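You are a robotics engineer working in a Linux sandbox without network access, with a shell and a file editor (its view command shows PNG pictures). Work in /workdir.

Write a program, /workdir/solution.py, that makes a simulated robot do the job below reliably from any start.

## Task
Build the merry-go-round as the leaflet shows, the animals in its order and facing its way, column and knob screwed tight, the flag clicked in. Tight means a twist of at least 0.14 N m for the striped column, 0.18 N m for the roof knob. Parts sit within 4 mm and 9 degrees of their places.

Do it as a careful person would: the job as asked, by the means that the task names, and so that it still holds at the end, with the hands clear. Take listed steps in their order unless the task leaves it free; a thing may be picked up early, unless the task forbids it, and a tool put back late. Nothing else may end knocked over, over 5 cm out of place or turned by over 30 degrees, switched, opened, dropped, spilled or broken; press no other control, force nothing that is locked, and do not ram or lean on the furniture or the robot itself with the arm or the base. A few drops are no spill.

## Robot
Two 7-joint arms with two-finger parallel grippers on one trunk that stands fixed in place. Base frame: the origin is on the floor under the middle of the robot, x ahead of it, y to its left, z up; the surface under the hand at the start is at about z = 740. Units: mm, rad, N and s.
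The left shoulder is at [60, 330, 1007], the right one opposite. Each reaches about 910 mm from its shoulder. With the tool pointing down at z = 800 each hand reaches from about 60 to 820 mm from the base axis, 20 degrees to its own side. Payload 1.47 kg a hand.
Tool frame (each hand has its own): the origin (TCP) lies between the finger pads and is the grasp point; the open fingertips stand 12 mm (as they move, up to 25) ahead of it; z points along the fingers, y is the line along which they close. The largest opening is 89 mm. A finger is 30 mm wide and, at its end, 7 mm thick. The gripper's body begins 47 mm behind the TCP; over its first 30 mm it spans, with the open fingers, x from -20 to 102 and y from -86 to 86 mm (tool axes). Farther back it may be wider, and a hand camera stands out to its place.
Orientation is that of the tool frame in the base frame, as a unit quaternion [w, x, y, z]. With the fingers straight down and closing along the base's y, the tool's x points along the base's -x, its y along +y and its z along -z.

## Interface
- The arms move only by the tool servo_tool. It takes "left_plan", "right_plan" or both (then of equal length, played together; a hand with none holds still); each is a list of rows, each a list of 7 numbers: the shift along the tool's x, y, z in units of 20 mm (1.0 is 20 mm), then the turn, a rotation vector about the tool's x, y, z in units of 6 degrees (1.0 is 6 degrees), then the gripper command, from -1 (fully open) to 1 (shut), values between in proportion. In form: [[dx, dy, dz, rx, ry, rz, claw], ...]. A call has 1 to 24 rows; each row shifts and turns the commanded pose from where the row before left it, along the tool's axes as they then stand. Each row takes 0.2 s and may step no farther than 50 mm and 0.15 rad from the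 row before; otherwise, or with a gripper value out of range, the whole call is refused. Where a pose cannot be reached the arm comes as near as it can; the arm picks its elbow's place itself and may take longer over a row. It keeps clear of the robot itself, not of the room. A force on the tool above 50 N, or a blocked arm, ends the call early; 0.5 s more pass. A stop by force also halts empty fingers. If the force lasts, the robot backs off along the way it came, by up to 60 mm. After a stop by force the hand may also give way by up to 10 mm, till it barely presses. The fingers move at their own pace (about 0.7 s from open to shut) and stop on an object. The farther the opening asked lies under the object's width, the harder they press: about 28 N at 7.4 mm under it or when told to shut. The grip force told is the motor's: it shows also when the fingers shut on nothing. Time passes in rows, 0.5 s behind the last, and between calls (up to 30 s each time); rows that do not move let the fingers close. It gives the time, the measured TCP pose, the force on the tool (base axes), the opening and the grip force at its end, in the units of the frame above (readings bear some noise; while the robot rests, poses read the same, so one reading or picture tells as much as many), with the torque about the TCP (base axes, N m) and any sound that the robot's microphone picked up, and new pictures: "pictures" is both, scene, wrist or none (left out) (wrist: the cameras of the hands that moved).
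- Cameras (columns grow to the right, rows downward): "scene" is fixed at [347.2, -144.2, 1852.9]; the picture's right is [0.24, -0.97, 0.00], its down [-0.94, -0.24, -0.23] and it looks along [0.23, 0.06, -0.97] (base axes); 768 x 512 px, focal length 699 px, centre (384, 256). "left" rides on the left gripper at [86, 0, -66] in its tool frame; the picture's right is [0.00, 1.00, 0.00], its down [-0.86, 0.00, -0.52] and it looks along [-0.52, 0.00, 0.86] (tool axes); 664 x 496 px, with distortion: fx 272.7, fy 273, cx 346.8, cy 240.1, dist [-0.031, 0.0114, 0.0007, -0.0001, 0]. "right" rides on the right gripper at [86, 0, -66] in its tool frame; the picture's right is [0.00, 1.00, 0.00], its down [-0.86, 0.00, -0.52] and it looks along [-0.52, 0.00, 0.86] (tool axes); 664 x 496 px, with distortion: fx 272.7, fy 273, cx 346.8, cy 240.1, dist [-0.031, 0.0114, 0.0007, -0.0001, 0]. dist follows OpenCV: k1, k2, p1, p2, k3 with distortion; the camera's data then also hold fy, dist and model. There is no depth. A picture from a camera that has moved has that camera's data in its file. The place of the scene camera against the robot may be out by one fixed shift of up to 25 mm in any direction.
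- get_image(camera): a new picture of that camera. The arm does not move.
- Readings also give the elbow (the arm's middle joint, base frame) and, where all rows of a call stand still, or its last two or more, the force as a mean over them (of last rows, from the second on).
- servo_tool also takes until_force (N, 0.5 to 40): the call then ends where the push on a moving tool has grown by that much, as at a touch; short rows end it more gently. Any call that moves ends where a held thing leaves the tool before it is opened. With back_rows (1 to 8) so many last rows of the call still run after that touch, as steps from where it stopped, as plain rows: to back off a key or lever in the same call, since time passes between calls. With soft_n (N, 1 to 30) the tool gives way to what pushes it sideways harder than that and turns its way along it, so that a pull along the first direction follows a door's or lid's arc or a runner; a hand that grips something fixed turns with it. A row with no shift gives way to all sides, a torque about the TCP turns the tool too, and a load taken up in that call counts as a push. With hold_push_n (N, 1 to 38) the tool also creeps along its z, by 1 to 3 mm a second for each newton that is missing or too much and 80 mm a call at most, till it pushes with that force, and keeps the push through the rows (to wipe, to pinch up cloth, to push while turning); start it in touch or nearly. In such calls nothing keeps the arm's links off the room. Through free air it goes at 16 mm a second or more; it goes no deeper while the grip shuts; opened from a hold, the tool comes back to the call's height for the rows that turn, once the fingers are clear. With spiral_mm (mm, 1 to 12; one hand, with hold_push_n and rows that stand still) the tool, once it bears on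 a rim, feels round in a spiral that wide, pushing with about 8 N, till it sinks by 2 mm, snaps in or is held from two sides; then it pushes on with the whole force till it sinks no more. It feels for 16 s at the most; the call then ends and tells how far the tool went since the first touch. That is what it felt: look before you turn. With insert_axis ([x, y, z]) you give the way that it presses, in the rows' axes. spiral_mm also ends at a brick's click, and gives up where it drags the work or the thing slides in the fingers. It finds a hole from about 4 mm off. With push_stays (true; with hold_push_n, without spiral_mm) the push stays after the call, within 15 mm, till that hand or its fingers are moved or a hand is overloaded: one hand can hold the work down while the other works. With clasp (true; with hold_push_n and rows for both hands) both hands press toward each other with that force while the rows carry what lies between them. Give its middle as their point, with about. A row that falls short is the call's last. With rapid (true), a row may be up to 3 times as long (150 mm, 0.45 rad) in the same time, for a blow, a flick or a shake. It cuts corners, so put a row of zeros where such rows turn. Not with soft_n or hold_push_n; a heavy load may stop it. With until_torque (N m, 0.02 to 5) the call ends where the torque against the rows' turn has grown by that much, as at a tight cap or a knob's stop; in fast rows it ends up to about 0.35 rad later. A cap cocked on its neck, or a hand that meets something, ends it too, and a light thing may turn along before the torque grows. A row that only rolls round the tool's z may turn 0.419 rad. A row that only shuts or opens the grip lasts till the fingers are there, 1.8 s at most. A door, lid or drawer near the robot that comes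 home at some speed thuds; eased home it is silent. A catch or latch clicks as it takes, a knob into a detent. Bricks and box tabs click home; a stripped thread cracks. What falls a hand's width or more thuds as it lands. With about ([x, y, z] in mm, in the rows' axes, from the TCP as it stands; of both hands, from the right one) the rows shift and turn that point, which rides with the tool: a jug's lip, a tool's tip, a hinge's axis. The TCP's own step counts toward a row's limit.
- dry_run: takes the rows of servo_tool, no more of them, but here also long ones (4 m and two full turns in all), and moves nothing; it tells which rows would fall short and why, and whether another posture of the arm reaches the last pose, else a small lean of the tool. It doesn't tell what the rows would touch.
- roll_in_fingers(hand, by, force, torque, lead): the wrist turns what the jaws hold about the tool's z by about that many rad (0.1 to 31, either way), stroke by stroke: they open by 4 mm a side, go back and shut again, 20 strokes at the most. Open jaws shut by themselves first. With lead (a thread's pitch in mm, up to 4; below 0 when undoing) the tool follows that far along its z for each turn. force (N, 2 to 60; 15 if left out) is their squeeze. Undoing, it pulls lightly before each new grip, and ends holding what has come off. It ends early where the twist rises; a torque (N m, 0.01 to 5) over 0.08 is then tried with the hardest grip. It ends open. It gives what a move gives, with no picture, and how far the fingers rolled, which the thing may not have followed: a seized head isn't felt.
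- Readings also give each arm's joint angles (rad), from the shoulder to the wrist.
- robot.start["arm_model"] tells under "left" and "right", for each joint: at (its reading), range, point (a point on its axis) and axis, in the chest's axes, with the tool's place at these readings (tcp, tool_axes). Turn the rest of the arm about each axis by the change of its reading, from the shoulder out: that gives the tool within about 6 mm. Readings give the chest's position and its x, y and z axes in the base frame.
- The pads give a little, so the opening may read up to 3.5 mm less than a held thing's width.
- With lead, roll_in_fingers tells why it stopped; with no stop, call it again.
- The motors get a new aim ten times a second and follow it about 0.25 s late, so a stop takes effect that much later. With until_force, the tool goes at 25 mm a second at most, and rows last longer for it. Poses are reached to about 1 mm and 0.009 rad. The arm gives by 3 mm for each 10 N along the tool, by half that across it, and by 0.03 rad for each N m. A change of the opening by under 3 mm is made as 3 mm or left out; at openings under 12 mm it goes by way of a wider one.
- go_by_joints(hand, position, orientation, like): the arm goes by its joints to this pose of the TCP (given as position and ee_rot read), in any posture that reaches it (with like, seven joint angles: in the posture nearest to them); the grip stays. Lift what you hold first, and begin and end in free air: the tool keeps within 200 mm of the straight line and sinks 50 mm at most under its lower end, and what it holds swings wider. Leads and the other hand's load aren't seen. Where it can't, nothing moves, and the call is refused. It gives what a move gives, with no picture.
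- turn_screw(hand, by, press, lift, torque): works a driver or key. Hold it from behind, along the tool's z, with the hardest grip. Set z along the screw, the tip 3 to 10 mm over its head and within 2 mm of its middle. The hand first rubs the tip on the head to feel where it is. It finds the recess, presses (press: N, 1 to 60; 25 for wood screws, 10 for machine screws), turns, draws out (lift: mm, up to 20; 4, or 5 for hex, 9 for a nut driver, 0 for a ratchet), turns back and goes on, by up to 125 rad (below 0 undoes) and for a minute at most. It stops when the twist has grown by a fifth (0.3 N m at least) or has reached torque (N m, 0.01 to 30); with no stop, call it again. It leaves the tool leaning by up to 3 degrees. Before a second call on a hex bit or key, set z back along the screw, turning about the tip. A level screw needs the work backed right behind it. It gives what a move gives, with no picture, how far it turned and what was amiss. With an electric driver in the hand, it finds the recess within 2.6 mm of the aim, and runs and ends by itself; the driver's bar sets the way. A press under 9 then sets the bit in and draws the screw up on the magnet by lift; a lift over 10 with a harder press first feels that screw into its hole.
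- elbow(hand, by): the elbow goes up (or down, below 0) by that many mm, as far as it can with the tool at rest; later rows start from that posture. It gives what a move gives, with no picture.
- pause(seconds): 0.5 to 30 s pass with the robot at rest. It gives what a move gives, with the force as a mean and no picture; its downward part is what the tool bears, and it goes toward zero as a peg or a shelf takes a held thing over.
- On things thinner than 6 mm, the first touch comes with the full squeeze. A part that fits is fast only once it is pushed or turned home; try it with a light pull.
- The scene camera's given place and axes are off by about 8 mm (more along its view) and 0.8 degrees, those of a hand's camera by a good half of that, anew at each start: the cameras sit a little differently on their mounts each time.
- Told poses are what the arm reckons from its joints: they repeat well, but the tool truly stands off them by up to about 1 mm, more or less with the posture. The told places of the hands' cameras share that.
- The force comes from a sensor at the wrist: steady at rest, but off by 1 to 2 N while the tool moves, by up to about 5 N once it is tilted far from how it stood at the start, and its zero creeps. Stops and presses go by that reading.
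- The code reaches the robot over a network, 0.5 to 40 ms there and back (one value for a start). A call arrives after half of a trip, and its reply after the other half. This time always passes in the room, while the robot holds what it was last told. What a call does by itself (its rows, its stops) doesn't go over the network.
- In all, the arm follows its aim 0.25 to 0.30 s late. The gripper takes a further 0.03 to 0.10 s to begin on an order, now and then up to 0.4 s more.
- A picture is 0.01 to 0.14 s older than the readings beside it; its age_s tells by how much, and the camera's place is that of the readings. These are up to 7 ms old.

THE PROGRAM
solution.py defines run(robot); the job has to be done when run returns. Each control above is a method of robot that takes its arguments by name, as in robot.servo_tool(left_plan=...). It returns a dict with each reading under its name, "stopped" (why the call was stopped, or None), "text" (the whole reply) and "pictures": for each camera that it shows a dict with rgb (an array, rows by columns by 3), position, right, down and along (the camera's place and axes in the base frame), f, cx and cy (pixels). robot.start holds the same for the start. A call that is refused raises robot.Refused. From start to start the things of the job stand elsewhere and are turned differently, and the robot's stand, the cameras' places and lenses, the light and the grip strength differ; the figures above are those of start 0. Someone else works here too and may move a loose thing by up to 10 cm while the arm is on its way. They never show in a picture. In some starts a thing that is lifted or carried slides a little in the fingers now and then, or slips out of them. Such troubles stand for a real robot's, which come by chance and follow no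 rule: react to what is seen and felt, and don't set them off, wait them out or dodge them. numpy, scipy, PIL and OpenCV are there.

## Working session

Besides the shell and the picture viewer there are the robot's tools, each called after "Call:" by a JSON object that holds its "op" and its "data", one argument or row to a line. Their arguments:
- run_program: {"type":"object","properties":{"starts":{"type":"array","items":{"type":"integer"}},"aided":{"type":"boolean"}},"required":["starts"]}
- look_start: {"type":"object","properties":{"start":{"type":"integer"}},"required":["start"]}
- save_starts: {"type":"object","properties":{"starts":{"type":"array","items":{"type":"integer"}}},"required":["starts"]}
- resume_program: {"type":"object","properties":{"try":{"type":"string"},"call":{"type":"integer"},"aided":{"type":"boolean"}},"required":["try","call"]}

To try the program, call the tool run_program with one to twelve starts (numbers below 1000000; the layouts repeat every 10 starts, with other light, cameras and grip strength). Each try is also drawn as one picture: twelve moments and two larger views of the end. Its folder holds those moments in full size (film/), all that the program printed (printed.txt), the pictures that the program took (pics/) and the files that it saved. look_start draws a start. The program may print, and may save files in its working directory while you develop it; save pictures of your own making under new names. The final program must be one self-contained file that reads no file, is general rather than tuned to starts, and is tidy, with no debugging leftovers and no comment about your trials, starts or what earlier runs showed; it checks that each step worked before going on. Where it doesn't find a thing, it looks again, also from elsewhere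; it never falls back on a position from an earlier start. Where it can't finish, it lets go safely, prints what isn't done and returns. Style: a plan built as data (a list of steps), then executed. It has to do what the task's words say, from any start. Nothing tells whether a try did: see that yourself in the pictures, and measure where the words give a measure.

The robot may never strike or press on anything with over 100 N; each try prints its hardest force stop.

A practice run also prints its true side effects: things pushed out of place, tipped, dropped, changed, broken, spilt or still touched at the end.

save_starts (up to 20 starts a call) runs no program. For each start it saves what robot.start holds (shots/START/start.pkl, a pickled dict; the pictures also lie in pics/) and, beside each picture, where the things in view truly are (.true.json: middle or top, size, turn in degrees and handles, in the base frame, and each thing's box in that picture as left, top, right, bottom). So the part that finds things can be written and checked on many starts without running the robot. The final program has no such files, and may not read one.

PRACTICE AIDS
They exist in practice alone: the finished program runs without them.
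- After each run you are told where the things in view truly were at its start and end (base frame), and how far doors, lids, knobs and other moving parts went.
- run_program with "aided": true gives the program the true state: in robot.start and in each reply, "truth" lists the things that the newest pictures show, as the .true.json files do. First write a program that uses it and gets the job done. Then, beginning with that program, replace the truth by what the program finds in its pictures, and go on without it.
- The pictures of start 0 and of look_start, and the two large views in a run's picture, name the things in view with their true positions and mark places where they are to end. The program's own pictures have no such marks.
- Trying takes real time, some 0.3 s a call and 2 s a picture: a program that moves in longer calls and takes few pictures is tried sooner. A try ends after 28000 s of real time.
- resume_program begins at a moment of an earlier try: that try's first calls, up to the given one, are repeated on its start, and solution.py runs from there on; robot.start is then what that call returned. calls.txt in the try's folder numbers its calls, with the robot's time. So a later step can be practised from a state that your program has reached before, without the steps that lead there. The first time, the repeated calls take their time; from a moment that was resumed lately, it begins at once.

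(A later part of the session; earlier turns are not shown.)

```bash
cd /workdir && cat dev/25_shapes.py | sed -n 1,80p | cut -c1-160 | grep -n -i -A3 'pole'; cat tmp/d.py; cat dev/75_choose.py
```

```text
23:POLE_FOOT = 2.5             # how high over the platform's underside a pole stands
24:POLE_PITCH = 55.0           # of the poles in their holder
25-SHEET, LEAN = (420, 297), rad(29)   # of the leaflet
26:POLE = (bar([(0, 0), (5, 0), (5, 112.1), (3.5, 113.6), (0, 113.6)])
27-        + lathe([(0, 34.2), (7.5, 34.2), (8.8, 37), (8.8, 41), (0, 41)], 24))
28-
29-
--
41:    """The platform, with poles in the holes that are taken."""
42-    corners = [(x * 5.3, y * 5.3, 16) for x, y in ((1, -1), (1, 1), (-1, 1), (-1, -1))]
43-    rims = [edge for slot in range(4) if slot not in taken for edge in square_rim(apply(hole(slot), corners))]
44:    poles = [apply(shifted(hole(slot), Z * POLE_FOOT), face) for slot in taken for face in POLE]
45:    return Shape(lathe([(9.5, 0), (92, 0), (92, 16), (21, 16), (21, 32.1), (9.5, 32.1), (9.5, 0)], 64) + poles, rims)
46-
47-
48-def animal_shape(outline):
--
68:    'pole': Shape(POLE),
69-    'roof': Shape(lathe([(4.4, 0), (96, 0), (96, 9.2), (17.9, 30.5), (17.9, 45), (4.4, 45), (4.4, 0)], 60)),
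70-    'crown ring': ring_shape(21, 4.5),
71-    'knob': Shape(lathe([(0, 8), (3.7, 8), (3.7, 0), (14.7, 0), (14.7, 19.7), (10.8, 24.8), (3.1, 24.8), (3.1, 18),
# dev harness for offline vision work
import pickle,glob,sys,time,os,types
for f in sorted(glob.glob('/workdir/dev/[0-9][0-9]_*.py')):
    if int(os.path.basename(f)[:2])<=int(os.environ.get('UPTO',69)): exec(compile(open(f).read(),f,'exec'))
class FakeArm:
    def __init__(s,side): s.side=side; s.mount=np.eye(4); s.gain=None; s.load=None
def load(f,arms):
    p=pickle.load(open(f,'rb')); a=arms[p['side']]; a.tool,a.gap=p['tool'],p['gap']; v=View(a,p); v.name=os.path.basename(f)[:-4]; v.truth=p.get('truth'); return v
NAMES={'merry-go-round base':'base','round platform':'platform','square pole':'pole','striped roof':'roof','striped column':'column','roof knob':'knob','peg flag':'flag'}
def tname(t): return NAMES.get(t['name'],t['name'].replace('wooden ',''))
def tpose(t):
    n=tname(t); y=rad(t['yaw']); R=rot(Z*y); sh=SHAPES[n]
    if n=='column' and t['tilt']>45: R=np.c_[-Z,np.cross(level(y),-Z),level(y)]
    if n=='flag' and t['tilt']>45: a=level(y-math.pi/2); x=unit(level(y)-0.21*Z); R=np.c_[x,np.cross(a,x),a]
    return pose(np.array(t['centre'])-R@sh.middle,R)
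def overlay(v,items,size=None,box=None,k=2):
    im=np.clip(v.rgb[...,::-1],0,255).astype(np.uint8); E=[Edges(v,p,T,[]) for p,T in items]; uv=np.vstack([e.pixels for e in E]+[np.zeros((0,2))])
    if size and len(uv):
        lo,hi=uv.min(0),uv.max(0); c=(lo+hi)/2; k=size/((hi-lo).max()+16); A=np.array([[k,0,size/2-k*c[0]],[0,k,size/2-k*c[1]]]); out=(size,size)
    elif size: return np.zeros((size,size,3),np.uint8)
    else: A=np.array([[k,0,0],[0,k,0.]]); out=(int(664*k),int(340*k))
    im=cv2.warpAffine(im,A,out,flags=cv2.INTER_CUBIC)
    for u in (uv*k+A[:,2]).round().astype(int): cv2.circle(im,tuple(u.tolist()),1 if size else 0,(255,255,0),-1)
    cv2.putText(im,v.name,(3,12),0,0.4,(0,255,255)); return im
def tile(ims,cols,out='/workdir/tmp/a.png'):
    H=max(i.shape[0] for i in ims);W=max(i.shape[1] for i in ims)
    ims=[cv2.copyMakeBorder(i,0,H-i.shape[0],0,W-i.shape[1],0) for i in ims]
    while len(ims)%cols: ims.append(np.zeros_like(ims[0]))
    cv2.imwrite(out,np.vstack([np.hstack(ims[i:i+cols]) for i in range(0,len(ims),cols)]))
np.set_printoptions(suppress=True,linewidth=170)
# ---------------------------------------------------------------------------------------------------- choosing a grip

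HOVER = 85.0                # how far back from its grip the hand stops to look
RELEASE = 8.0               # by how much the fingers open to let go
CLEAR = 24.0                # how high over its entry a part is lined up


@dataclass
class Site:
    """Where a part is to be put: its pose in the frame of the part that takes it, or on the table if there is none."""
    host: Part
    seat: np.ndarray
    travel: float = 0.0
    slot: int = None

    @property
    def pose(self):
        return self.seat if self.host is None else self.host.pose @ self.seat

    @property
    def above(self):
        """Where the part is lined up."""
        return shifted(self.pose, Z * (self.travel + CLEAR))

    def height(self, part):
        return part.pose[2, 3] - self.pose[2, 3]


@dataclass
class Choice:
    cost: float = math.inf
    arm: Arm = None
    part: Part = None
    grip: Grip = None
    site: Site = None
    spin: int = 0               # the degrees by which the platform has to be turned first


class Ways:
    """Short straight moves of an open hand, each from a first to a last pose, and what they cost an arm."""

    def __init__(self, arm, space, moves):
        self.arm, self.space, self.moves = arm, space, moves
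        poses = [T for first, last, _ in moves for T in (first, last, backed(last, 45))] or [arm.home] * 3
        q, strain = arm.joints.solve(poses)
        self.q, self.costs = q[1::3], {}
        self.strains = strain.reshape(-1, 3).max(1) + np.where(np.abs(q[::3] - self.q)[:, 6] > 2, np.inf, 0)

    def cost(self, k):
        if k not in self.costs:
            first, last, gap = self.moves[k]
            poses = [last, backed(last, 20), backed(last, 45), *(blend(last, first, share) for share in (0.3, 0.6, 1))]
            room = self.space.arm_room(self.arm, self.q[k:k + 1])
            for T in poses:
                room = min(room, self.space.hand_room(T, gap)) if room >= TIGHT else room
            self.costs[k] = self.strains[k] + crowding(room)
        return self.costs[k]


def grips_on(parts, final, ways=None):
    """The pairs of a part and a grip that the table leaves room for; a part of the toy has to be taken square."""
    takes = [(part, grip.over_table(part.pose)) for part in parts
             for grip in (part.kind.grips if ways is None else ways) if grip.final or not final]
    return [(part, grip) for part, grip in takes if grip and (not part.built or np.allclose(grip.pick, grip.tool))]


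def choose(arms, space, space_after, takes, sites, failures):
    """The arm, the part, the grip and the site that go together with the least strain and the most room."""
    best = Choice()
    for arm in arms:
        picks = Ways(arm, space, [(backed(part.pose @ grip.pick, HOVER), part.pose @ grip.pick, grip.opening)
                                  for part, grip in takes])
        usable = list(dict.fromkeys(grip for k, (_, grip) in enumerate(takes) if picks.strains[k] < math.inf))
        places = Ways(arm, space_after, [(site.above @ grip.tool, site.pose @ grip.tool, grip.width + RELEASE)
                                         for grip in usable for site in sites])
        options = []
        for k, (part, grip) in enumerate(takes):
            if picks.strains[k] < math.inf:
                across = max(0, -arm.outward * part.middle[1] - 60)
                extra = grip.cost + 3 * failures.count((arm, grip.name)) + across / 100
                first = usable.index(grip) * len(sites)
                options += [(extra, k, first + n, site) for n, site in enumerate(sites)]
        for extra, k, n, site in sorted(options, key=lambda o: o[0] + picks.strains[o[1]] + places.strains[o[2]]):
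            if extra + picks.strains[k] + places.strains[n] >= best.cost - 0.1:
                break
            if extra + picks.cost(k) < best.cost and extra + picks.cost(k) + places.cost(n) < best.cost:
                best = Choice(extra + picks.cost(k) + places.cost(n), arm, *takes[k], site)
    return best
```

```bash
cd /workdir && awk '$1>=432 && $1<=440' runs/049_start166/log.txt | cut -c1-200; echo ...; awk '$1>=463 && $1<=568' runs/049_start166/log.txt | grep -v -E 'servo|dry|elbow' | cut -c1-190 | head -50; grep -n -E '^ *43[4-8]' runs/049_start166/calls.txt | cut -c1-250
```

```text
 432  relocate v432 pole -> True pole off [ 4.3 -2.4 -0. ] yaw 2 tilt 91/92.9
 434  relocate v434 pole -> True pole off [ 3.5 -3.3  0. ] yaw 2 tilt 91/92.9
 438  !! Trouble the fingers did not get hold of the pole
 438 recover
 440 seek pole
 440  look_round [595.5 144.7 740. ] 300
...
 463  discover [3] -> None ([], [('pole off [-3.6 32.7  0. ] yaw -3 tilt 92/92.9', array([701.,  88., 748.]))])
 463  track_toy v455 7.00 -> True platform off [-0.2  1.5  0.4] yaw 0 tilt 0/0.1
 463 arrange [6] pole -> inf None None None spin 0 
 463 make_handy pole inf
 463  relay pole [  0   0 751]z[-10   0   0]x[ 0  0 10] inf
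 463  relay pole [700 110 750]z[  1 -10  -1]x[ 0 -1 10] inf [  0   0 751]z[-10   0   0]x[ 0  0 10]
 463  relay pole [  0   0 751]z[-10   0   0]x[ 0  0 10] inf [  0   0 751]z[-10   0   0]x[ 0  0 10]
 463  haul pole
 463  dig_out pole
 463 recover
 463 seek pole
 463  look_round [706.6  53.7 740. ] 300
 473  discover [3] -> None ([], [('pole off [-0.2 12.9 56.8] yaw -28 tilt 91/0.5', array([596., 160., 805.]))])
 473  look_round [595.8 159.9 804.8] 227.24
 484  discover [3] -> None ([], [('pole off [-1.6 -0.4  4.5] yaw 1 tilt 92/82.7', array([703.,  55., 753.]))])
 484  track_toy v476 7.00 -> True platform off [-0.2  1.5  0.4] yaw 0 tilt 0/0.1
 484 arrange [8] pole -> inf None None None spin 0 
 484 make_handy pole inf
 484  relay pole [  0   0 751]z[-10   0   0]x[ 0  0 10] inf
 484  relay pole [712  -1 745]z[-2 10  1]x[ 0 -1 10] inf [  0   0 751]z[-10   0   0]x[ 0  0 10]
 484  relay pole [  0   0 751]z[-10   0   0]x[ 0  0 10] inf [  0   0 751]z[-10   0   0]x[ 0  0 10]
 484  haul pole
 484   drag L pole ('press',) [   0. -100.    0.]
 488    relocate v488 pole -> True pole off [-0.8 -0.4  4.5] yaw -2 tilt 92/82.7
 490    relocate v490 pole -> True pole off [-0.5 -0.6  4.5] yaw -2 tilt 92/82.7
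 496 seek pole
 496  look_round [704.5 -45.6 740. ] 300
 512  discover [3] -> None ([('pole', [([582.0, -4.0, 840.0], 1), ([596.0, 147.0, 748.0], 91), ([701.0, 54.0, 748.0], 93), ([452.0, -22.0, 840.0], 0)])], [])
 512  discover [0] -> None ([('pole', [([582.0, -4.0, 840.0], 1), ([596.0, 147.0, 748.0], 91), ([701.0, 54.0, 748.0], 93), ([452.0, -22.0, 840.0], 0)])], [])
 527  discover [5] -> None ([], [('pole off [ 1.   1.5 -1.6] yaw -0 tilt 93/93.0', array([702.,  56., 746.]))])
 527  look_round [702.   55.5 746.4] 227.24
 547  discover [3] -> None ([], [('pole off [-1.5 -0.6 -1.1] yaw 1 tilt 91/93.0', array([594., 146., 747.]))])
 547  track_toy v537 7.00 -> True platform off [-0.2  1.5  0.4] yaw 0 tilt 0/0.1
 547  discover [3] -> None ([], [('pole off [ 0.4 -1.1 -0. ] yaw -0 tilt 93/92.9', array([701.,  53., 748.]))])
 547 seek pole
 547  look_round [701.4  87.7 740. ] 300
 556  discover [3] -> None ([], [('pole off [ 0.5 -0.7 -0.4] yaw -0 tilt 93/93.0', array([701.,  53., 748.]))])
 556  look_round [701.5  53.3 747.6] 227.24
 567  discover [3] -> None ([], [('pole off [ 0.4 -1.1 -0.3] yaw -0 tilt 93/92.9', array([701.,  53., 748.]))])
 567  track_toy v559 7.00 -> True platform off [-0.2  1.5  0.4] yaw 0 tilt 0/0.1
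 567 arrange [5] pole -> 7.2 R (10, 180, 91, 0, 0) site(platform,0) spin 0 
 567 pick R pole (10, 180, 91, 0, 0)
434:434 980.8 s get_image
435:435 983.5 s servo_tool
436:436 984.5 s servo_tool
437:437 985.4 s servo_tool
438:438 986.3 s servo_tool
```

```bash
cd /workdir && awk '$1>=480 && $1<=1100' runs/049_start160/log.txt | grep -v -E 'dry|elbow|lookout|track_toy|look_round' | cut -c1-170 | head -130
```

```text
 480  relocate v480 pole -> True pole off [-0.6 -0.1 -0.4] yaw -0 tilt 0/0.4
 484 line_up L site(platform,1)
 485  track_load v485 -> (0.51,0.00) pole off [-0.2  0.1  0.3] yaw -0 tilt 0/0.4
 487  ?? practice drop pole [608.6  92.4 884.5]
 490  travel failed L [609  99 938]z[ -1  -3 -10]x[ 2  9 -3] [519   3 935]z[ -1  -2 -10]x[ 3  9 -2] [0.1 0.4 0.2 1.6 0.2 1.1 1.6] the pole slipped out of the fingers
 490  !! Dropped the pole slipped out of the fingers
 490 recover
 490 seek pole
 501  discover [3] -> None ([], [('pole off [-0.3  2.2  0.3] yaw -1 tilt 93/92.8', array([648., 119., 748.]))])
 514  discover [3] -> None ([], [('pole off [0.1 2.  0.1] yaw -1 tilt 93/92.9', array([648., 119., 748.]))])
 514 arrange [147] pole -> 1.4 L (10, 180, -25, 0, 0) site(platform,1) spin 0 
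 514 pick L pole (10, 180, -25, 0, 0)
 519  relocate v519 pole -> True pole off [-0.  -0.6 -0.3] yaw -0 tilt 0/0.4
 521  relocate v521 pole -> True pole off [ 0.3 -0.2  0.1] yaw -0 tilt 0/0.4
 525 line_up L site(platform,1)
 526  track_load v526 -> (0.72,0.00) pole off [ 0.4 -0.4  0.2] yaw -0 tilt 0/0.3
 528  servo l [662.5 134.4 896.5] F [ 0.5 -0.3 -0.3] gap 0.0 stopped in row 4 (left hand): the held thing left the tool
 528  travel failed L [662 134 896]z[ 0 -4 -9]x[ 1  9 -4] [553  82 894]z[-1 -4 -9]x[ 3  8 -4] [ 0.3  0.6 -0.2  1.5  0.6  1.1  1.3] the pole slipped out of the fingers
 528  !! Dropped the pole slipped out of the fingers
 528 recover
 528 seek pole
 539  discover [3] -> None ([], [('pole off [ 1.6 -1.  -5.8] yaw 4 tilt 82/92.8', array([663.,  99., 748.]))])
 551  discover [3] -> None ([], [('pole off [0.1 0.5 0.5] yaw 2 tilt 82/81.7', array([661., 100., 755.]))])
 551  discover [3] -> None ([], [('flag off [-1.1  1.  -0.2] yaw 0 tilt 92/90.1', array([620., 104., 745.]))])
 551  discover [3] -> None ([], [('flag off [-1.1  1.  -0.2] yaw 0 tilt 92/90.1', array([620., 104., 745.])), ('pole off [-1.1  1.3  0.1] yaw 1 tilt 90/92.7', array([640.
 551 seek pole
 562  discover [3] -> None ([], [('flag off [-1.1  1.  -0.2] yaw 0 tilt 92/90.1', array([620., 104., 745.])), ('pole off [ 0.8  1.4 -0.8] yaw -1 tilt 90/92.8', array([642
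 575  discover [3] -> None ([], [('flag off [-1.1  1.  -0.2] yaw 0 tilt 92/90.1', array([620., 104., 745.])), ('pole off [ 0.6  1.2 -0.6] yaw -1 tilt 90/92.8', array([642
 575 arrange [105] pole -> 1.8 L (10, 270, -12, 0, 0) site(platform,1) spin 0 
 575 pick L pole (10, 270, -12, 0, 0)
 579  relocate v579 pole -> True pole off [ 0.8  0.7 -0.5] yaw -0 tilt 0/0.2
 581  relocate v581 pole -> True pole off [ 1.5  0.8 -0.3] yaw -0 tilt 0/0.5
 585 line_up L site(platform,1)
 586  track_load v586 -> (0.14,0.00) pole off [ 1.4 -0.   0.1] yaw -0 tilt 0/0.5
 597  track_load v597 -> (0.39,0.00) pole off [ 0.3 -1.1  0.2] yaw 0 tilt 1/0.1
 597  track_upright v597 platform -> 0.85 platform off [-0.1 -0.1  0.2] yaw 1 tilt 0/0.0
 603  track_load v603 -> (0.47,0.00) pole off [ 0.  -0.5 -0.1] yaw 0 tilt 1/0.6
 603 enter L site(platform,1) pole
 607  sink L site(platform,1) 5.50 -> True h 3.5 F [ 0.4  0.1 -0.5]
 607 lower L site(platform,1)
 608  sink L site(platform,1) 0.50 -> True h 0.1 F [ 0.1 -0.3  2.2]
 610 confirm L pole
 611  track_upright v611 pole -> 0.72 pole off [-0.1 -0.7 -0.4] yaw -0 tilt 0/1.3
 611 == step 4 pole t=1163.0 cpu=454 pics=114
 611 arrange [57] pole -> 1.2 L (10, 180, -12, 0, 0) site(platform,3) spin 0 
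 611 pick L pole (10, 180, -12, 0, 0)
 615  relocate v615 pole -> True pole off [ 0.3 -0.2  0.1] yaw 1 tilt 0/0.6
 617  relocate v617 pole -> True pole off [ 0.9 -0.7  0.2] yaw 1 tilt 0/0.7
 621 line_up L site(platform,3)
 622  track_load v622 -> (0.81,0.00) pole off [ 0.7 -1.7  0.3] yaw -0 tilt 0/0.7
 627  track_load v627 -> (0.18,0.00) pole off [0.7 1.8 0.1] yaw 0 tilt 0/0.3
 627  track_upright v627 platform -> 0.85 platform off [0.5 1.5 0.2] yaw 0 tilt 0/0.0
 630  track_load v630 -> (0.18,0.00) pole off [0.4 1.7 0.3] yaw 0 tilt 0/0.2
 630 enter L site(platform,3) pole
 634  sink L site(platform,3) 5.50 -> True h 3.6 F [1.1 0.5 0.2]
 634 lower L site(platform,3)
 635  sink L site(platform,3) 0.50 -> True h 0.5 F [0.6 0.7 2.4]
 637 confirm L pole
 638  track_upright v638 pole -> 0.79 pole off [ 0.5  1.4 -0.4] yaw 1 tilt 0/0.6
 638 == step 5 pole t=1206.8 cpu=461 pics=120
 638 arrange [9] pole -> 5.5 L (10, 180, 75, 0, 0) site(platform,2) spin 0 
 638 pick L pole (10, 180, 75, 0, 0)
 650  relocate v650 pole -> True pole off [-0.5 -0.4 -0.6] yaw 0 tilt 90/92.8
 652  relocate v652 pole -> True pole off [ 1.3 -4.3 -0.5] yaw -1 tilt 90/92.8
 656 line_up L site(platform,2)
 657  ?? SLID pole [ 3.9  0.6 -2. ] down is [0.3 0.  1. ] tilt 90
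 657  track_load v657 -> (0.78,0.00) pole off [ 0.  -4.6 -0.4] yaw -5 tilt 90/92.7
 668  track_load v668 -> (6.95,0.06) pole off [-0.3 -0.3  2.7] yaw 1 tilt 2/3.0
 668  track_upright v668 platform -> 0.83 platform off [0.7 0.1 0.2] yaw -0 tilt 0/0.0
 674  track_load v674 -> (0.12,0.00) pole off [-1.1  0.5  2. ] yaw 1 tilt 1/0.1
 674 enter L site(platform,2) pole
 678   servo l [473.6 -10.8 890.3] F [-1.3  1.   2.7] gap 10.1 stopped in row 4 (left hand): touch
 679   servo l [474.5 -10.4 887.8] F [-1.3  1.   2.1] gap 10.1 
 681  sink L site(platform,2) 5.50 -> True h 3.2 F [-1.3  1.5  2. ]
 681 lower L site(platform,2)
 682   servo l [474.3 -10.4 880.4] F [-1.1  1.2  3.6] gap 10.1 stopped in row 5 (left hand): touch
 682  sink L site(platform,2) 0.50 -> True h 2.0 F [-1.1  1.2  3.6]
 683 servo l [474.2 -10.4 880.3] F [-0.9  1.3  2.4] gap 18.0 
 684 confirm L pole
 685  track_upright v685 pole -> 0.74 pole off [ 0.5  0.1 -0.5] yaw 1 tilt 0/0.2
 685 == step 6 pole t=1275.7 cpu=472 pics=126
 685 arrange [6] pole -> 7.0 L (10, 180, 90, 0, 0) site(platform,0) spin 90 
 685 spin 1.57
 690  track_upright v690 pole -> 0.76 pole off [ 1.   0.8 -0.5] yaw 1 tilt 1/0.5
 692  track_upright v692 pole -> 0.72 pole off [ 0.7  0.7 -0.5] yaw 1 tilt 1/0.4
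 699 arrange [6] pole -> 4.8 L (10, 180, 90, 0, 0) site(platform,0) spin 0 
 699 pick L pole (10, 180, 90, 0, 0)
 704  relocate v704 pole -> True pole off [-1.6 -3.2  6.2] yaw 16 tilt 92/81.7
 706  relocate v706 pole -> True pole off [-1.6 -1.8  6.4] yaw 15 tilt 92/81.7
 710 line_up L site(platform,0)
 711  ?? SLID pole [-1.8 -0.   5.5] down is [-0.1  0.   1. ] tilt 93
 711  track_load v711 -> (6.12,0.01) pole off [-0.2 -1.2 -0.4] yaw 18 tilt 93/81.7
 716  track_load v716 -> (0.33,0.00) pole off [-0.9 -0.6  1.1] yaw 8 tilt 11/0.2
 716  track_upright v716 platform -> 0.88 platform off [-1.7  2.1  0.2] yaw 1 tilt 0/0.0
 719  track_load v719 -> (0.93,0.01) pole off [-0.5 -1.  -0.1] yaw 8 tilt 11/0.3
 719 enter L site(platform,0) pole
 723   servo l [582.2  41.8 894.2] F [-1.5  0.2  0.7] gap 10.4 stopped in row 5 (left hand): touch
 724   servo l [583.   42.  893.7] F [-1.4  0.8  4.9] gap 10.4 
 724  sink L site(platform,0) 5.50 -> False h 11.5 F [-1.4  0.8  4.9]
 729   servo l [581.6  39.5 893.6] F [-1.   1.   1.2] gap 10.1 stopped in row 5 (left hand): touch
 730   servo l [581.2  39.5 893.4] F [-1.2  0.4  4.7] gap 10.1 
 730  sink L site(platform,0) 5.50 -> False h 11.2 F [-1.2  0.4  4.7]
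 735   servo l [584.   39.6 893.4] F [-1.5  0.   0.4] gap 10.1 stopped in row 4 (left hand): touch
 736   servo l [583.9  40.  893.1] F [-1.6  0.   4.6] gap 10.1 
 736  sink L site(platform,0) 5.50 -> False h 10.9 F [-1.6  0.   4.6]
 741   servo l [584.6  41.7 892.7] F [-0.4  1.   1.3] gap 10.1 stopped in row 4 (left hand): touch
 742   servo l [584.7  41.4 892.5] F [-1.2  1.   5.1] gap 10.1 
 742  sink L site(platform,0) 5.50 -> False h 10.3 F [-1.2  1.   5.1]
 747   servo l [584.1  43.3 892.6] F [-1.3  0.4  0.4] gap 10.1 stopped in row 5 (left hand): touch
 748   servo l [584.4  43.2 892.5] F [-1.4  1.5  4.9] gap 10.1 
 748  sink L site(platform,0) 5.50 -> False h 10.3 F [-1.4  1.5  4.9]
 753   servo l [582.5  43.7 892.7] F [-0.9  0.4  0.8] gap 10.1 stopped in row 5 (left hand): touch
 754   servo l [582.8  43.5 892.4] F [-1.3  1.4  5. ] gap 10.1 
 754  sink L site(platform,0) 5.50 -> False h 10.1 F [-1.3  1.4  5. ]
 759   servo l [580.8  42.1 892.6] F [-0.9  0.8  0.9] gap 10.1 stopped in row 4 (left hand): touch
 760   servo l [581.1  41.9 892.3] F [-1.1  1.4  4.9] gap 10.1 
 760  sink L site(platform,0) 5.50 -> False h 10.2 F [-1.1  1.4  4.9]
 765   servo l [580.6  40.1 892.6] F [-0.8  1.1  0.8] gap 10.1 stopped in row 5 (left hand): touch
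 766   servo l [580.9  40.1 892.3] F [-1.4  1.7  5. ] gap 10.1 
 766  sink L site(platform,0) 5.50 -> False h 10.1 F [-1.4  1.7  5. ]
 771   servo l [581.7  39.  892.3] F [-1.1  0.6  0.6] gap 10.1 stopped in row 5 (left hand): touch
 772   servo l [581.9  38.9 892.1] F [-1.4  1.5  4.9] gap 10.1 
 772  sink L site(platform,0) 5.50 -> False h 9.8 F [-1.4  1.5  4.9]
 777   servo l [583.4  38.5 892.2] F [-0.6  0.7  0.5] gap 10.1 stopped in row 5 (left hand): touch
 778   servo l [583.7  38.2 891.9] F [-0.9  1.6  5.2] gap 10.1 
 778  sink L site(platform,0) 5.50 -> False h 9.6 F [-0.9  1.6  5.2]
 783   servo l [585.5  38.9 891.9] F [-0.7  0.5  0.6] gap 10.1 stopped in row 6 (left hand): touch
 784   servo l [585.3  39.2 891.6] F [-1.2  0.6  4.7] gap 10.1 
 784  sink L site(platform,0) 5.50 -> False h 9.5 F [-1.2  0.6  4.7]
 789   servo l [585.7  39.6 891.6] F [-1.2  0.3  0.3] gap 10.1 stopped in row 6 (left hand): touch
```

```bash
cd /workdir && awk '$1>=790' runs/049_start160/log.txt | grep -v -E 'dry|elbow|lookout|track_toy|look_round|servo|-> False h' | cut -c1-170 | head -130
```

```text
 804  sink L site(platform,0) 5.50 -> True h 3.9 F [-0.4  1.7  0.3]
 804 lower L site(platform,0)
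 805  sink L site(platform,0) 0.50 -> True h -1.2 F [0.2 1.6 0.6]
 807 confirm L pole
 808  track_upright v808 pole -> 0.20 pole off [83.5 39.1 -0.6] yaw -0 tilt 0/0.0
 808  inspect L pole
 813   track_upright v813 pole -> 0.34 pole off [84.9 39.2 -0.6] yaw -0 tilt 0/0.0
 823  discover [3] -> None ([], [('flag off [-2.9 -4.1 -1.1] yaw -5 tilt 98/90.1', array([620., 104., 745.])), ('pole off [0.2 0.9 0.1] yaw -12 tilt 92/92.9', array([639.
 823  !! Trouble the pole is not in its place
 823 recover
 823 seek pole
 837  discover [3] -> None ([], [('flag off [-2.9 -4.1 -1.1] yaw -5 tilt 98/90.1', array([620., 104., 745.])), ('pole off [0.  0.9 0.3] yaw -12 tilt 92/92.9', array([639.
 849  discover [3] -> None ([], [('flag off [-2.9 -4.1 -1.1] yaw -5 tilt 98/90.1', array([620., 104., 745.])), ('pole off [0.3 0.5 0. ] yaw -12 tilt 92/92.9', array([639.
 849 arrange [3] pole -> 5.2 L (10, 180, 91, 0, 0) site(platform,0) spin 0 
 849 pick L pole (10, 180, 91, 0, 0)
 854  relocate v854 pole -> True pole off [-0.5 -0.4  0. ] yaw -12 tilt 92/92.9
 856  relocate v856 pole -> True pole off [-0.2 -0.8 -0.1] yaw -12 tilt 92/92.9
 860 line_up L site(platform,0)
 861  track_load v861 -> (0.97,0.00) pole off [-0.7  0.2 -0.4] yaw -44 tilt 93/92.7
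 868  ?? SLID pole [ 1.2 -1.   6.7] down is [-1.  0. -0.] tilt 7
 868  track_load v868 -> (0.47,0.00) pole off [ 1.2  6.3 -2. ] yaw -0 tilt 7/0.1
 868  track_upright v868 platform -> 0.88 platform off [-1.3  1.7  0.2] yaw -0 tilt 0/0.0
 871  track_load v871 -> (0.25,0.00) pole off [ 1.3  6.1 -2.1] yaw -0 tilt 7/0.1
 871 enter L site(platform,0) pole
1070  !! Trouble the pole does not go in
1070 line_up L site(platform,0)
1071  track_load v1071 -> (0.16,0.00) pole off [ 1.   6.8 -2.3] yaw -0 tilt 7/0.0
1074  track_load v1074 -> (0.42,0.00) pole off [ 0.4  6.2 -1.1] yaw -0 tilt 6/0.7
1074  track_upright v1074 platform -> 0.86 platform off [-1.6  1.9  0.2] yaw 1 tilt 0/0.0
1079  track_load v1079 -> (2.70,0.00) pole off [ 0.4  6.2 -3.2] yaw -0 tilt 7/0.3
1079 enter L site(platform,0) pole
1286  !! Trouble the pole does not go in
1286 recover
1286  put_back L
1286   set_down L site(None,None)
1286    line_up L site(None,None)
1287     ?? SLID pole [-2.2 -0.3 -0.3] down is [-1.  0. -0.] tilt 6
1287     track_load v1287 -> (0.67,0.00) pole off [ 0.2  6.4 -1.5] yaw 0 tilt 6/0.2
1292     ?? SLID pole [-2.   1.7  0.7] down is [ 0. -0.  1.] tilt 87
1292     track_load v1292 -> (1.25,0.01) pole off [0.8 0.1 7.4] yaw 1 tilt 87/93.1
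1293    lower L site(None,None)
1308 seek pole
1324  discover [3] -> None ([('pole', [([537.0, -104.0, 840.0], 0), ([376.0, 161.0, 748.0], 93), ([617.0, -57.0, 840.0], 0), ([489.0, -24.0, 840.0], 0)])], [('flag off [-
1324  discover [0] -> None ([('pole', [([537.0, -104.0, 840.0], 0), ([376.0, 161.0, 748.0], 93), ([617.0, -57.0, 840.0], 0), ([489.0, -24.0, 840.0], 0)])], [('flag off [-
1351  discover [5] -> None ([('pole', [([537.0, -104.0, 840.0], 0), ([376.0, 161.0, 748.0], 93), ([617.0, -57.0, 840.0], 0), ([489.0, -24.0, 840.0], 0)])], [('flag off [-
1351  discover [0] -> None ([('pole', [([537.0, -104.0, 840.0], 0), ([376.0, 161.0, 748.0], 93), ([617.0, -57.0, 840.0], 0), ([489.0, -24.0, 840.0], 0)])], [('flag off [-
1378  discover [5] -> None ([], [('flag off [-1.3 -0.1 -0.8] yaw 1 tilt 92/90.1', array([622., 109., 744.])), ('pole off [ 0.8 -0.1 -0.2] yaw 0 tilt 93/92.9', array([377.
1394  discover [3] -> None ([('pole', [([537.0, -104.0, 840.0], 0), ([376.0, 161.0, 748.0], 93), ([617.0, -57.0, 840.0], 0), ([489.0, -24.0, 840.0], 0)])], [('flag off [-
1394 arrange [3] pole -> 5.2 L (10, 180, 75, 0, 0) site(platform,0) spin 0 
1394 pick L pole (10, 180, 75, 0, 0)
1398  relocate v1398 pole -> False pole off [-0.1 -0.7  0.9] yaw 1 tilt 93/93.8
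1398  !! Moved the pole has been moved
1398 seek pole
1406   !! time cap
1406 == end t=2377.8 cpu=747 pics=173
```

```bash
cd /workdir && export OMP_NUM_THREADS=1 && ls runs/049_start160/v13[0-9][0-9].pkl | xargs -n1 basename | tr '\n' ' '; python3 tmp/w.py 049_start160 868 871 1324 1398
```

```text
v1314.pkl v1321.pkl v1324.pkl v1336.pkl v1339.pkl v1342.pkl v1348.pkl v1351.pkl v1363.pkl v1366.pkl v1369.pkl v1375.pkl v1378.pkl v1384.pkl v1391.pkl v1394.pkl v1398.pkl 
```

View /workdir/tmp/a.png

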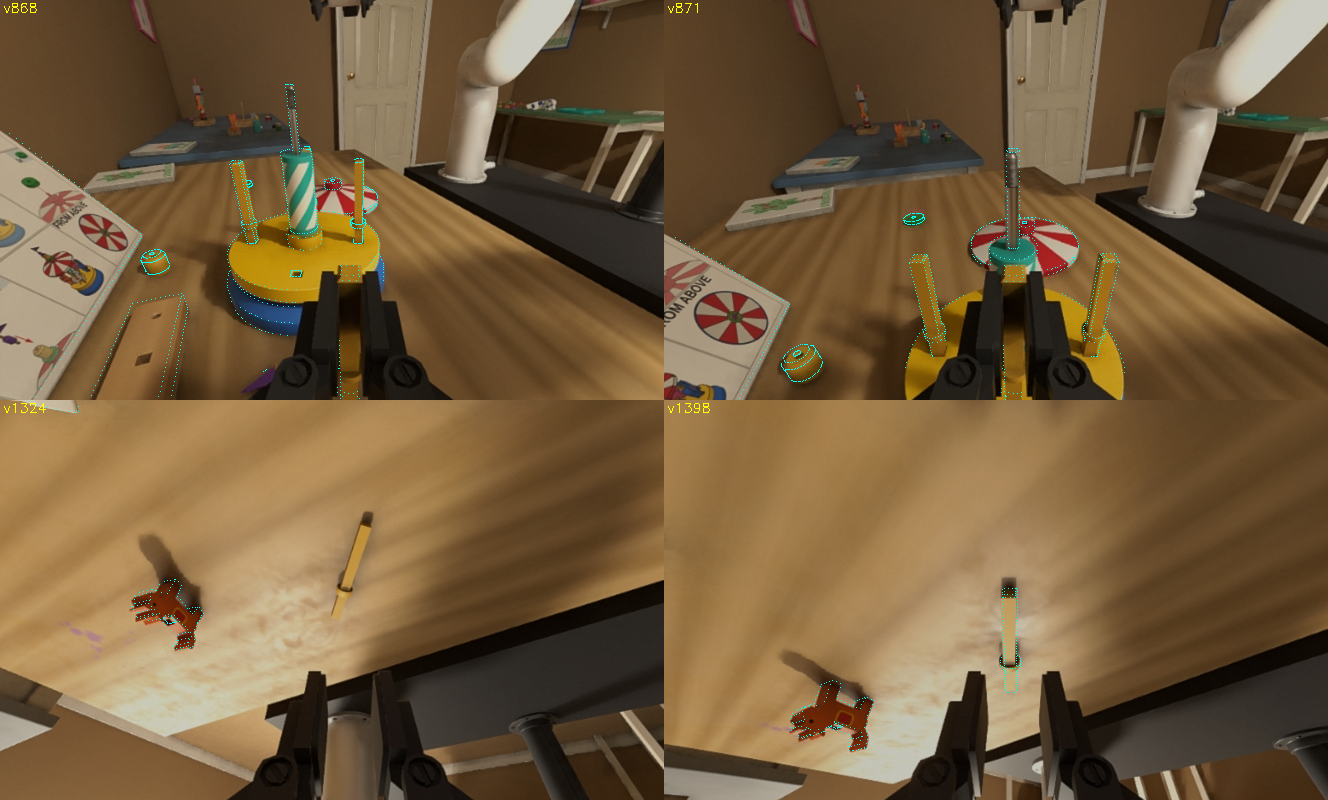

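```bash
cd /workdir && awk '$1>=120 && $1<=560' runs/049_start165/log.txt | grep -v -E 'dry|elbow|lookout|look_round|servo' | cut -c1-190 | awk '/-> False h/{n++; if(n>6 && n%8) next} {print}' | head -100
```

```text
 120  sink R site(base,None) 35 -> True h 32.7 F [ 0.8 -0.3 -0.5]
 120 lower R site(base,None)
 122  sink R site(base,None) 0.50 -> True h 0.6 F [ 0.5 -0.2 -0.1]
 124 confirm R bearing ring
 125  track_toy v125 -> True base off [-1.2 -0.8  0.6] yaw -0 tilt 0/0.2
 125  track_upright v125 bearing ring -> 0.82 bearing ring off [-0.9 -0.8  0.2] yaw 0 tilt 0/0.2
 125 == step 1 platform t=211.1 cpu=38 pics=26
 125 arrange [72] platform -> 0.8 L (42, 340, 0, 0, 0) site(base,None) spin 0 
 125 inspect L base
 133  track_toy v133 -> True base off [-0.6 -0.9  0.6] yaw -0 tilt 0/0.2
 133  track_upright v133 base -> 0.77 base off [-0.6 -0.9  0.6] yaw -0 tilt 0/0.2
 134 pick L platform (42, 340, 0, 0, 0)
 138  relocate v138 platform -> True platform off [-0.7 -0.9  0.1] yaw 0 tilt 0/0.1
 140  relocate v140 platform -> True platform off [-0.6 -0.8  0. ] yaw 0 tilt 0/0.2
 144 line_up L site(base,None)
 145  track_load v145 -> (0.83,0.01) platform off [-0.5 -0.4 -0.8] yaw 0 tilt 0/0.3
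 146  track_toy v146 7.00 -> True base off [-0.3  6.1  0.6] yaw -0 tilt 0/0.2
 157  track_toy v157 7.00 -> True base off [-0.3  6.1  0.6] yaw -0 tilt 0/0.2
 157  track_load v156 -> (0.38,0.00) platform off [-0.8 -0.3 -0.3] yaw 0 tilt 1/0.5
 157 enter L site(base,None) platform
 175  sink L site(base,None) 27 -> False h 32.9 F [-1.9  1.8  4.6]
 184  sink L site(base,None) 27 -> False h 32.8 F [-0.9  0.5  2.6]
 190  sink L site(base,None) 27 -> False h 33.1 F [-1.   0.5  2.5]
 209  sink L site(base,None) 27 -> False h 32.8 F [-2.5 -2.7  1.3]
 218  sink L site(base,None) 27 -> False h 33.1 F [-1.4 -2.3  2.7]
 224  sink L site(base,None) 27 -> False h 33.0 F [-1.   0.6  2.8]
 245  sink L site(base,None) 27 -> False h 32.6 F [2.5 1.1 2.3]
 346  sink L site(base,None) 27 -> False h 32.7 F [ 0.9 -1.2 -1.5]
 391  !! Trouble the platform does not go in
 391 line_up L site(base,None)
 392  track_load v392 -> (1.67,0.01) platform off [-0.8 -1.  -0.3] yaw 0 tilt 0/0.5
 393  track_toy v393 7.00 -> True base off [-0.3  5.6  0.6] yaw 0 tilt 0/0.2
 397  track_toy v397 7.00 -> True base off [-0.3  5.6  0.6] yaw 0 tilt 0/0.2
 397  track_load v396 -> (0.34,0.00) platform off [-1.3 -0.4 -0.1] yaw 0 tilt 0/0.4
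 397 enter L site(base,None) platform
 420  sink L site(base,None) 27 -> True h 28.8 F [ 2.1 -2.7 -3. ]
 420 lower L site(base,None)
 422  sink L site(base,None) 0.50 -> True h -0.5 F [-0.4 -0.3  0.3]
 425 confirm L platform
 426  track_toy v426 -> True platform off [-1.3 -0.9  0.6] yaw -0 tilt 0/0.2
 426  track_upright v426 platform -> 0.84 platform off [-1.3 -0.9  0.6] yaw -0 tilt 0/0.2
 426 == step 2 column t=547.0 cpu=48 pics=39
 426 arrange [28] column -> 2.0 R (32, 190, 75, 0, 0) site(base,None) spin 0 
 426 pick R column (32, 190, 75, 0, 0)
 437  relocate v437 column -> True column off [ 0.5 -0.6  0.3] yaw -0 tilt 90/90.0
 439  relocate v439 column -> True column off [ 0.6 -1.4  0.4] yaw 0 tilt 90/90.0
 443 line_up R site(base,None)
 444  track_load v444 -> (0.56,0.01) column off [ 0.5 -1.2  0.9] yaw -0 tilt 90/90.1
 446  ?? practice drop column [ 443.8 -327.2  830.1]
 449  travel failed R [ 444 -307  844]z[ 0 -4 -9]x[ 0  9 -4] [538 113 876]z[ 6 -7 -3]x[ 2 -2 10] [-0.8 -0.   1.   2.5 -0.5  0.8 -1. ] the column slipped out of the fingers
 449  !! Dropped the column slipped out of the fingers
 449 recover
 449 seek column
 469  discover [3] -> None ([], [('column off [-0.2  1.6  0.5] yaw 0 tilt 90/90.0', array([ 436., -344.,  757.]))])
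 486  discover [3] -> None ([], [('column off [-0.1  0.3  2.1] yaw 0 tilt 90/89.9', array([ 436., -345.,  758.]))])
 486  track_toy v476 7.00 -> False platform off [-1.3 -0.9  0.6] yaw -0 tilt 0/0.2
 486  track_toy v483 7.00 -> False platform off [-1.3 -0.9  0.6] yaw -0 tilt 0/0.2
 486  track_toy v486 7.00 -> False platform off [-1.3 -0.9  0.6] yaw -0 tilt 0/0.2
 486 arrange [36] column -> 1.5 R (32, 180, 75, 0, 0) site(base,None) spin 0 
 486 pick R column (32, 180, 75, 0, 0)
 491  relocate v491 column -> True column off [-0.3 -0.2  1.8] yaw -0 tilt 90/89.9
 493  relocate v493 column -> True column off [ 0.  -0.4  1.4] yaw 0 tilt 90/89.9
 497 line_up R site(base,None)
 498  track_load v498 -> (0.64,0.00) column off [-0.4 -0.6  0.4] yaw 0 tilt 90/90.0
 501  track_load v501 -> (0.50,0.00) column off [-0.5  0.   0. ] yaw -0 tilt 0/0.0
 501  track_toy v501 -> True platform off [-2.3 -0.3  0.6] yaw -0 tilt 0/0.2
 501  track_upright v501 base -> 0.81 base off [-2.3  0.7  0.6] yaw 0 tilt 0/0.2
 504  track_toy v504 7.00 -> False platform off [-2.3 -0.3  0.6] yaw -0 tilt 0/0.2
 505  track_toy v505 7.00 -> True platform off [-2.3 -0.3  0.6] yaw -0 tilt 0/0.2
 505  track_load v504 -> (0.33,0.00) column off [-0.9 -0.2 -0.2] yaw -0 tilt 0/0.2
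 505 enter R site(base,None) column
 508  sink R site(base,None) 1.30 -> True h 0.8 F [ 0.4 -0.5 -1.3]
 508 lower R site(base,None)
 509  sink R site(base,None) 0.50 -> True h -1.1 F [ 2.4 -1.9  0.4]
 509 straddle R column [18]
 511  confirm R column
 512   track_toy v512 -> True platform off [-2.3 -0.3  0.6] yaw 0 tilt 0/0.2
 512   track_upright v512 column -> 0.82 column off [-1.4 -0.1  0.9] yaw 0 tilt 0/0.2
 518  track_toy v518 -> True platform off [-2.6 -0.5  0.6] yaw -0 tilt 0/0.2
 518  track_upright v518 column -> 0.81 column off [-1.9  0.4  0.9] yaw 0 tilt 0/0.2
 520  track_toy v520 -> True platform off [-2.1 -0.4  0.6] yaw -1 tilt 0/0.2
 520  track_upright v520 column -> 0.81 column off [-1.6  0.5  0.9] yaw 0 tilt 0/0.2
 524 turn_tight R column column
 525  roll_ r [582.  -14.9 927.2] F [0.6 0.  0.5] gap 47.6 fingers rolled: 19.024 | strokes: 7
 526  roll_ r [584.3 -14.8 931.2] F [3.  0.6 4.3] gap 8.8 fingers rolled: 2.967 | strokes: 2 | stopped: the grip shut on nothing
 527  roll_ r [582.7 -29.2 944.2] F [ 2.1 -3.   0.6] gap 14.4 fingers rolled: 14.504 | strokes: 8
 528  roll_ r [580.1 -61.4 954.2] F [1.1 0.  0.5] gap 14.0 fingers rolled: 6.283 | strokes: 7
 529  roll_ r [587.1 -72.6 960.9] F [ 1.1 -0.3  0.5] gap 14.0 fingers rolled: 12.758 | strokes: 7 | stopped: it turns too hard, or the strokes slip, at about 0.13 N m
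 529  !! Trouble the column does not come tight
 529 recover
 529 straddle R column [18]
 529  confirm R column
 530   track_toy v530 -> True platform off [-1.6 -0.1  0.6] yaw -1 tilt 0/0.2
 530   track_upright v530 column -> 0.64 column off [-0.   0.6  5.9] yaw -0 tilt 0/0.2
 535  track_toy v535 -> True platform off [-2.  -0.3  0.6] yaw -1 tilt 0/0.2
 535  track_upright v535 column -> 0.64 column off [-0.3  0.4  5.9] yaw -0 tilt 0/0.2
 537  track_toy v537 -> True platform off [-1.9 -0.2  0.6] yaw -1 tilt 0/0.2
 537  track_upright v537 column -> 0.61 column off [0.2 0.7 5.9] yaw -0 tilt 0/0.2
 541 turn_tight R column column
 542  roll_ r [587.  -73.4 922.5] F [ 1.1 -0.2  0. ] gap 47.6 fingers rolled: 0.175 | strokes: 2 | stopped: the twist at the wrist rose to the torque asked for
```

```bash
cd /workdir && awk '$1>=915' runs/049_start163/log.txt | grep -v -E 'dry|elbow|look_round|servo' | cut -c1-190 | head -24; cat runs/049_start163/printed.txt
```

```text
 919  relocate v919 flag -> True flag off [ 0.9  1.3 -0.8] yaw -0 tilt 92/90.0
 921  relocate v921 flag -> True flag off [ 0.1  0.8 -0.5] yaw -0 tilt 92/90.1
 925 line_up L site(knob,None)
 926  track_load v926 -> (0.54,0.01) flag off [-0.5  0.4  0.1] yaw -0 tilt 92/90.3
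 926  lookout v926 site(knob,None) -> [545  15 991]z[ 8 -6 -2]x[ 2 -1 10] 
 928  ?? practice drop flag [ 486.7  -52.8 1028.5]
 931  travel failed L [ 467  -40 1042]z[ 5  0 -9]x[ -2 -10  -1] [545  15 991]z[ 8 -6 -2]x[ 2 -1 10] [ 0.7 -0.   0.2  2.  -0.5  0.8 -0.7] the flag slipped out of the fingers
 931  !! Dropped the flag slipped out of the fingers
 931 recover
 931 seek flag
 948  discover [3] -> None ([('flag', [([445.0, 113.0, 5.0], 92)])], [])
 948  discover [0] -> None ([('flag', [([445.0, 113.0, 5.0], 92)])], [])
 963  discover [5] -> None ([('flag', [([445.0, 113.0, 5.0], 92)])], [])
 963  discover [0] -> None ([('flag', [([445.0, 113.0, 5.0], 92)])], [])
 988  discover [5] -> None ([('flag', [([445.0, 113.0, 5.0], 92)])], [])
 988  discover [0] -> None ([('flag', [([445.0, 113.0, 5.0], 92)])], [])
1014  discover [4] -> None ([('flag', [([445.0, 113.0, 5.0], 92)])], [])
1014  discover [0] -> None ([('flag', [([445.0, 113.0, 5.0], 92)])], [])
1037  discover [4] -> None ([('flag', [([445.0, 113.0, 5.0], 92)])], [])
1037  discover [0] -> None ([('flag', [([445.0, 113.0, 5.0], 92)])], [])
1037 recover
1037 seek flag
1055  discover [3] -> None ([('flag', [([445.0, 113.0, 5.0], 92)])], [])
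1055  discover [0] -> None ([('flag', [([445.0, 113.0, 5.0], 92)])], [])
Moved: the column has slid, and hangs from the fingers
Dropped: the rabbit slipped out of the fingers
Dropped: the crown ring slipped out of the fingers
Dropped: the flag slipped out of the fingers
Trouble: the flag is nowhere to be seen
Trouble: the flag is nowhere to be seen
Trouble: the flag is nowhere to be seen
Trouble: the flag is nowhere to be seen
Trouble: the flag is nowhere to be seen
Trouble: the flag is nowhere to be seen
not done: flag
```

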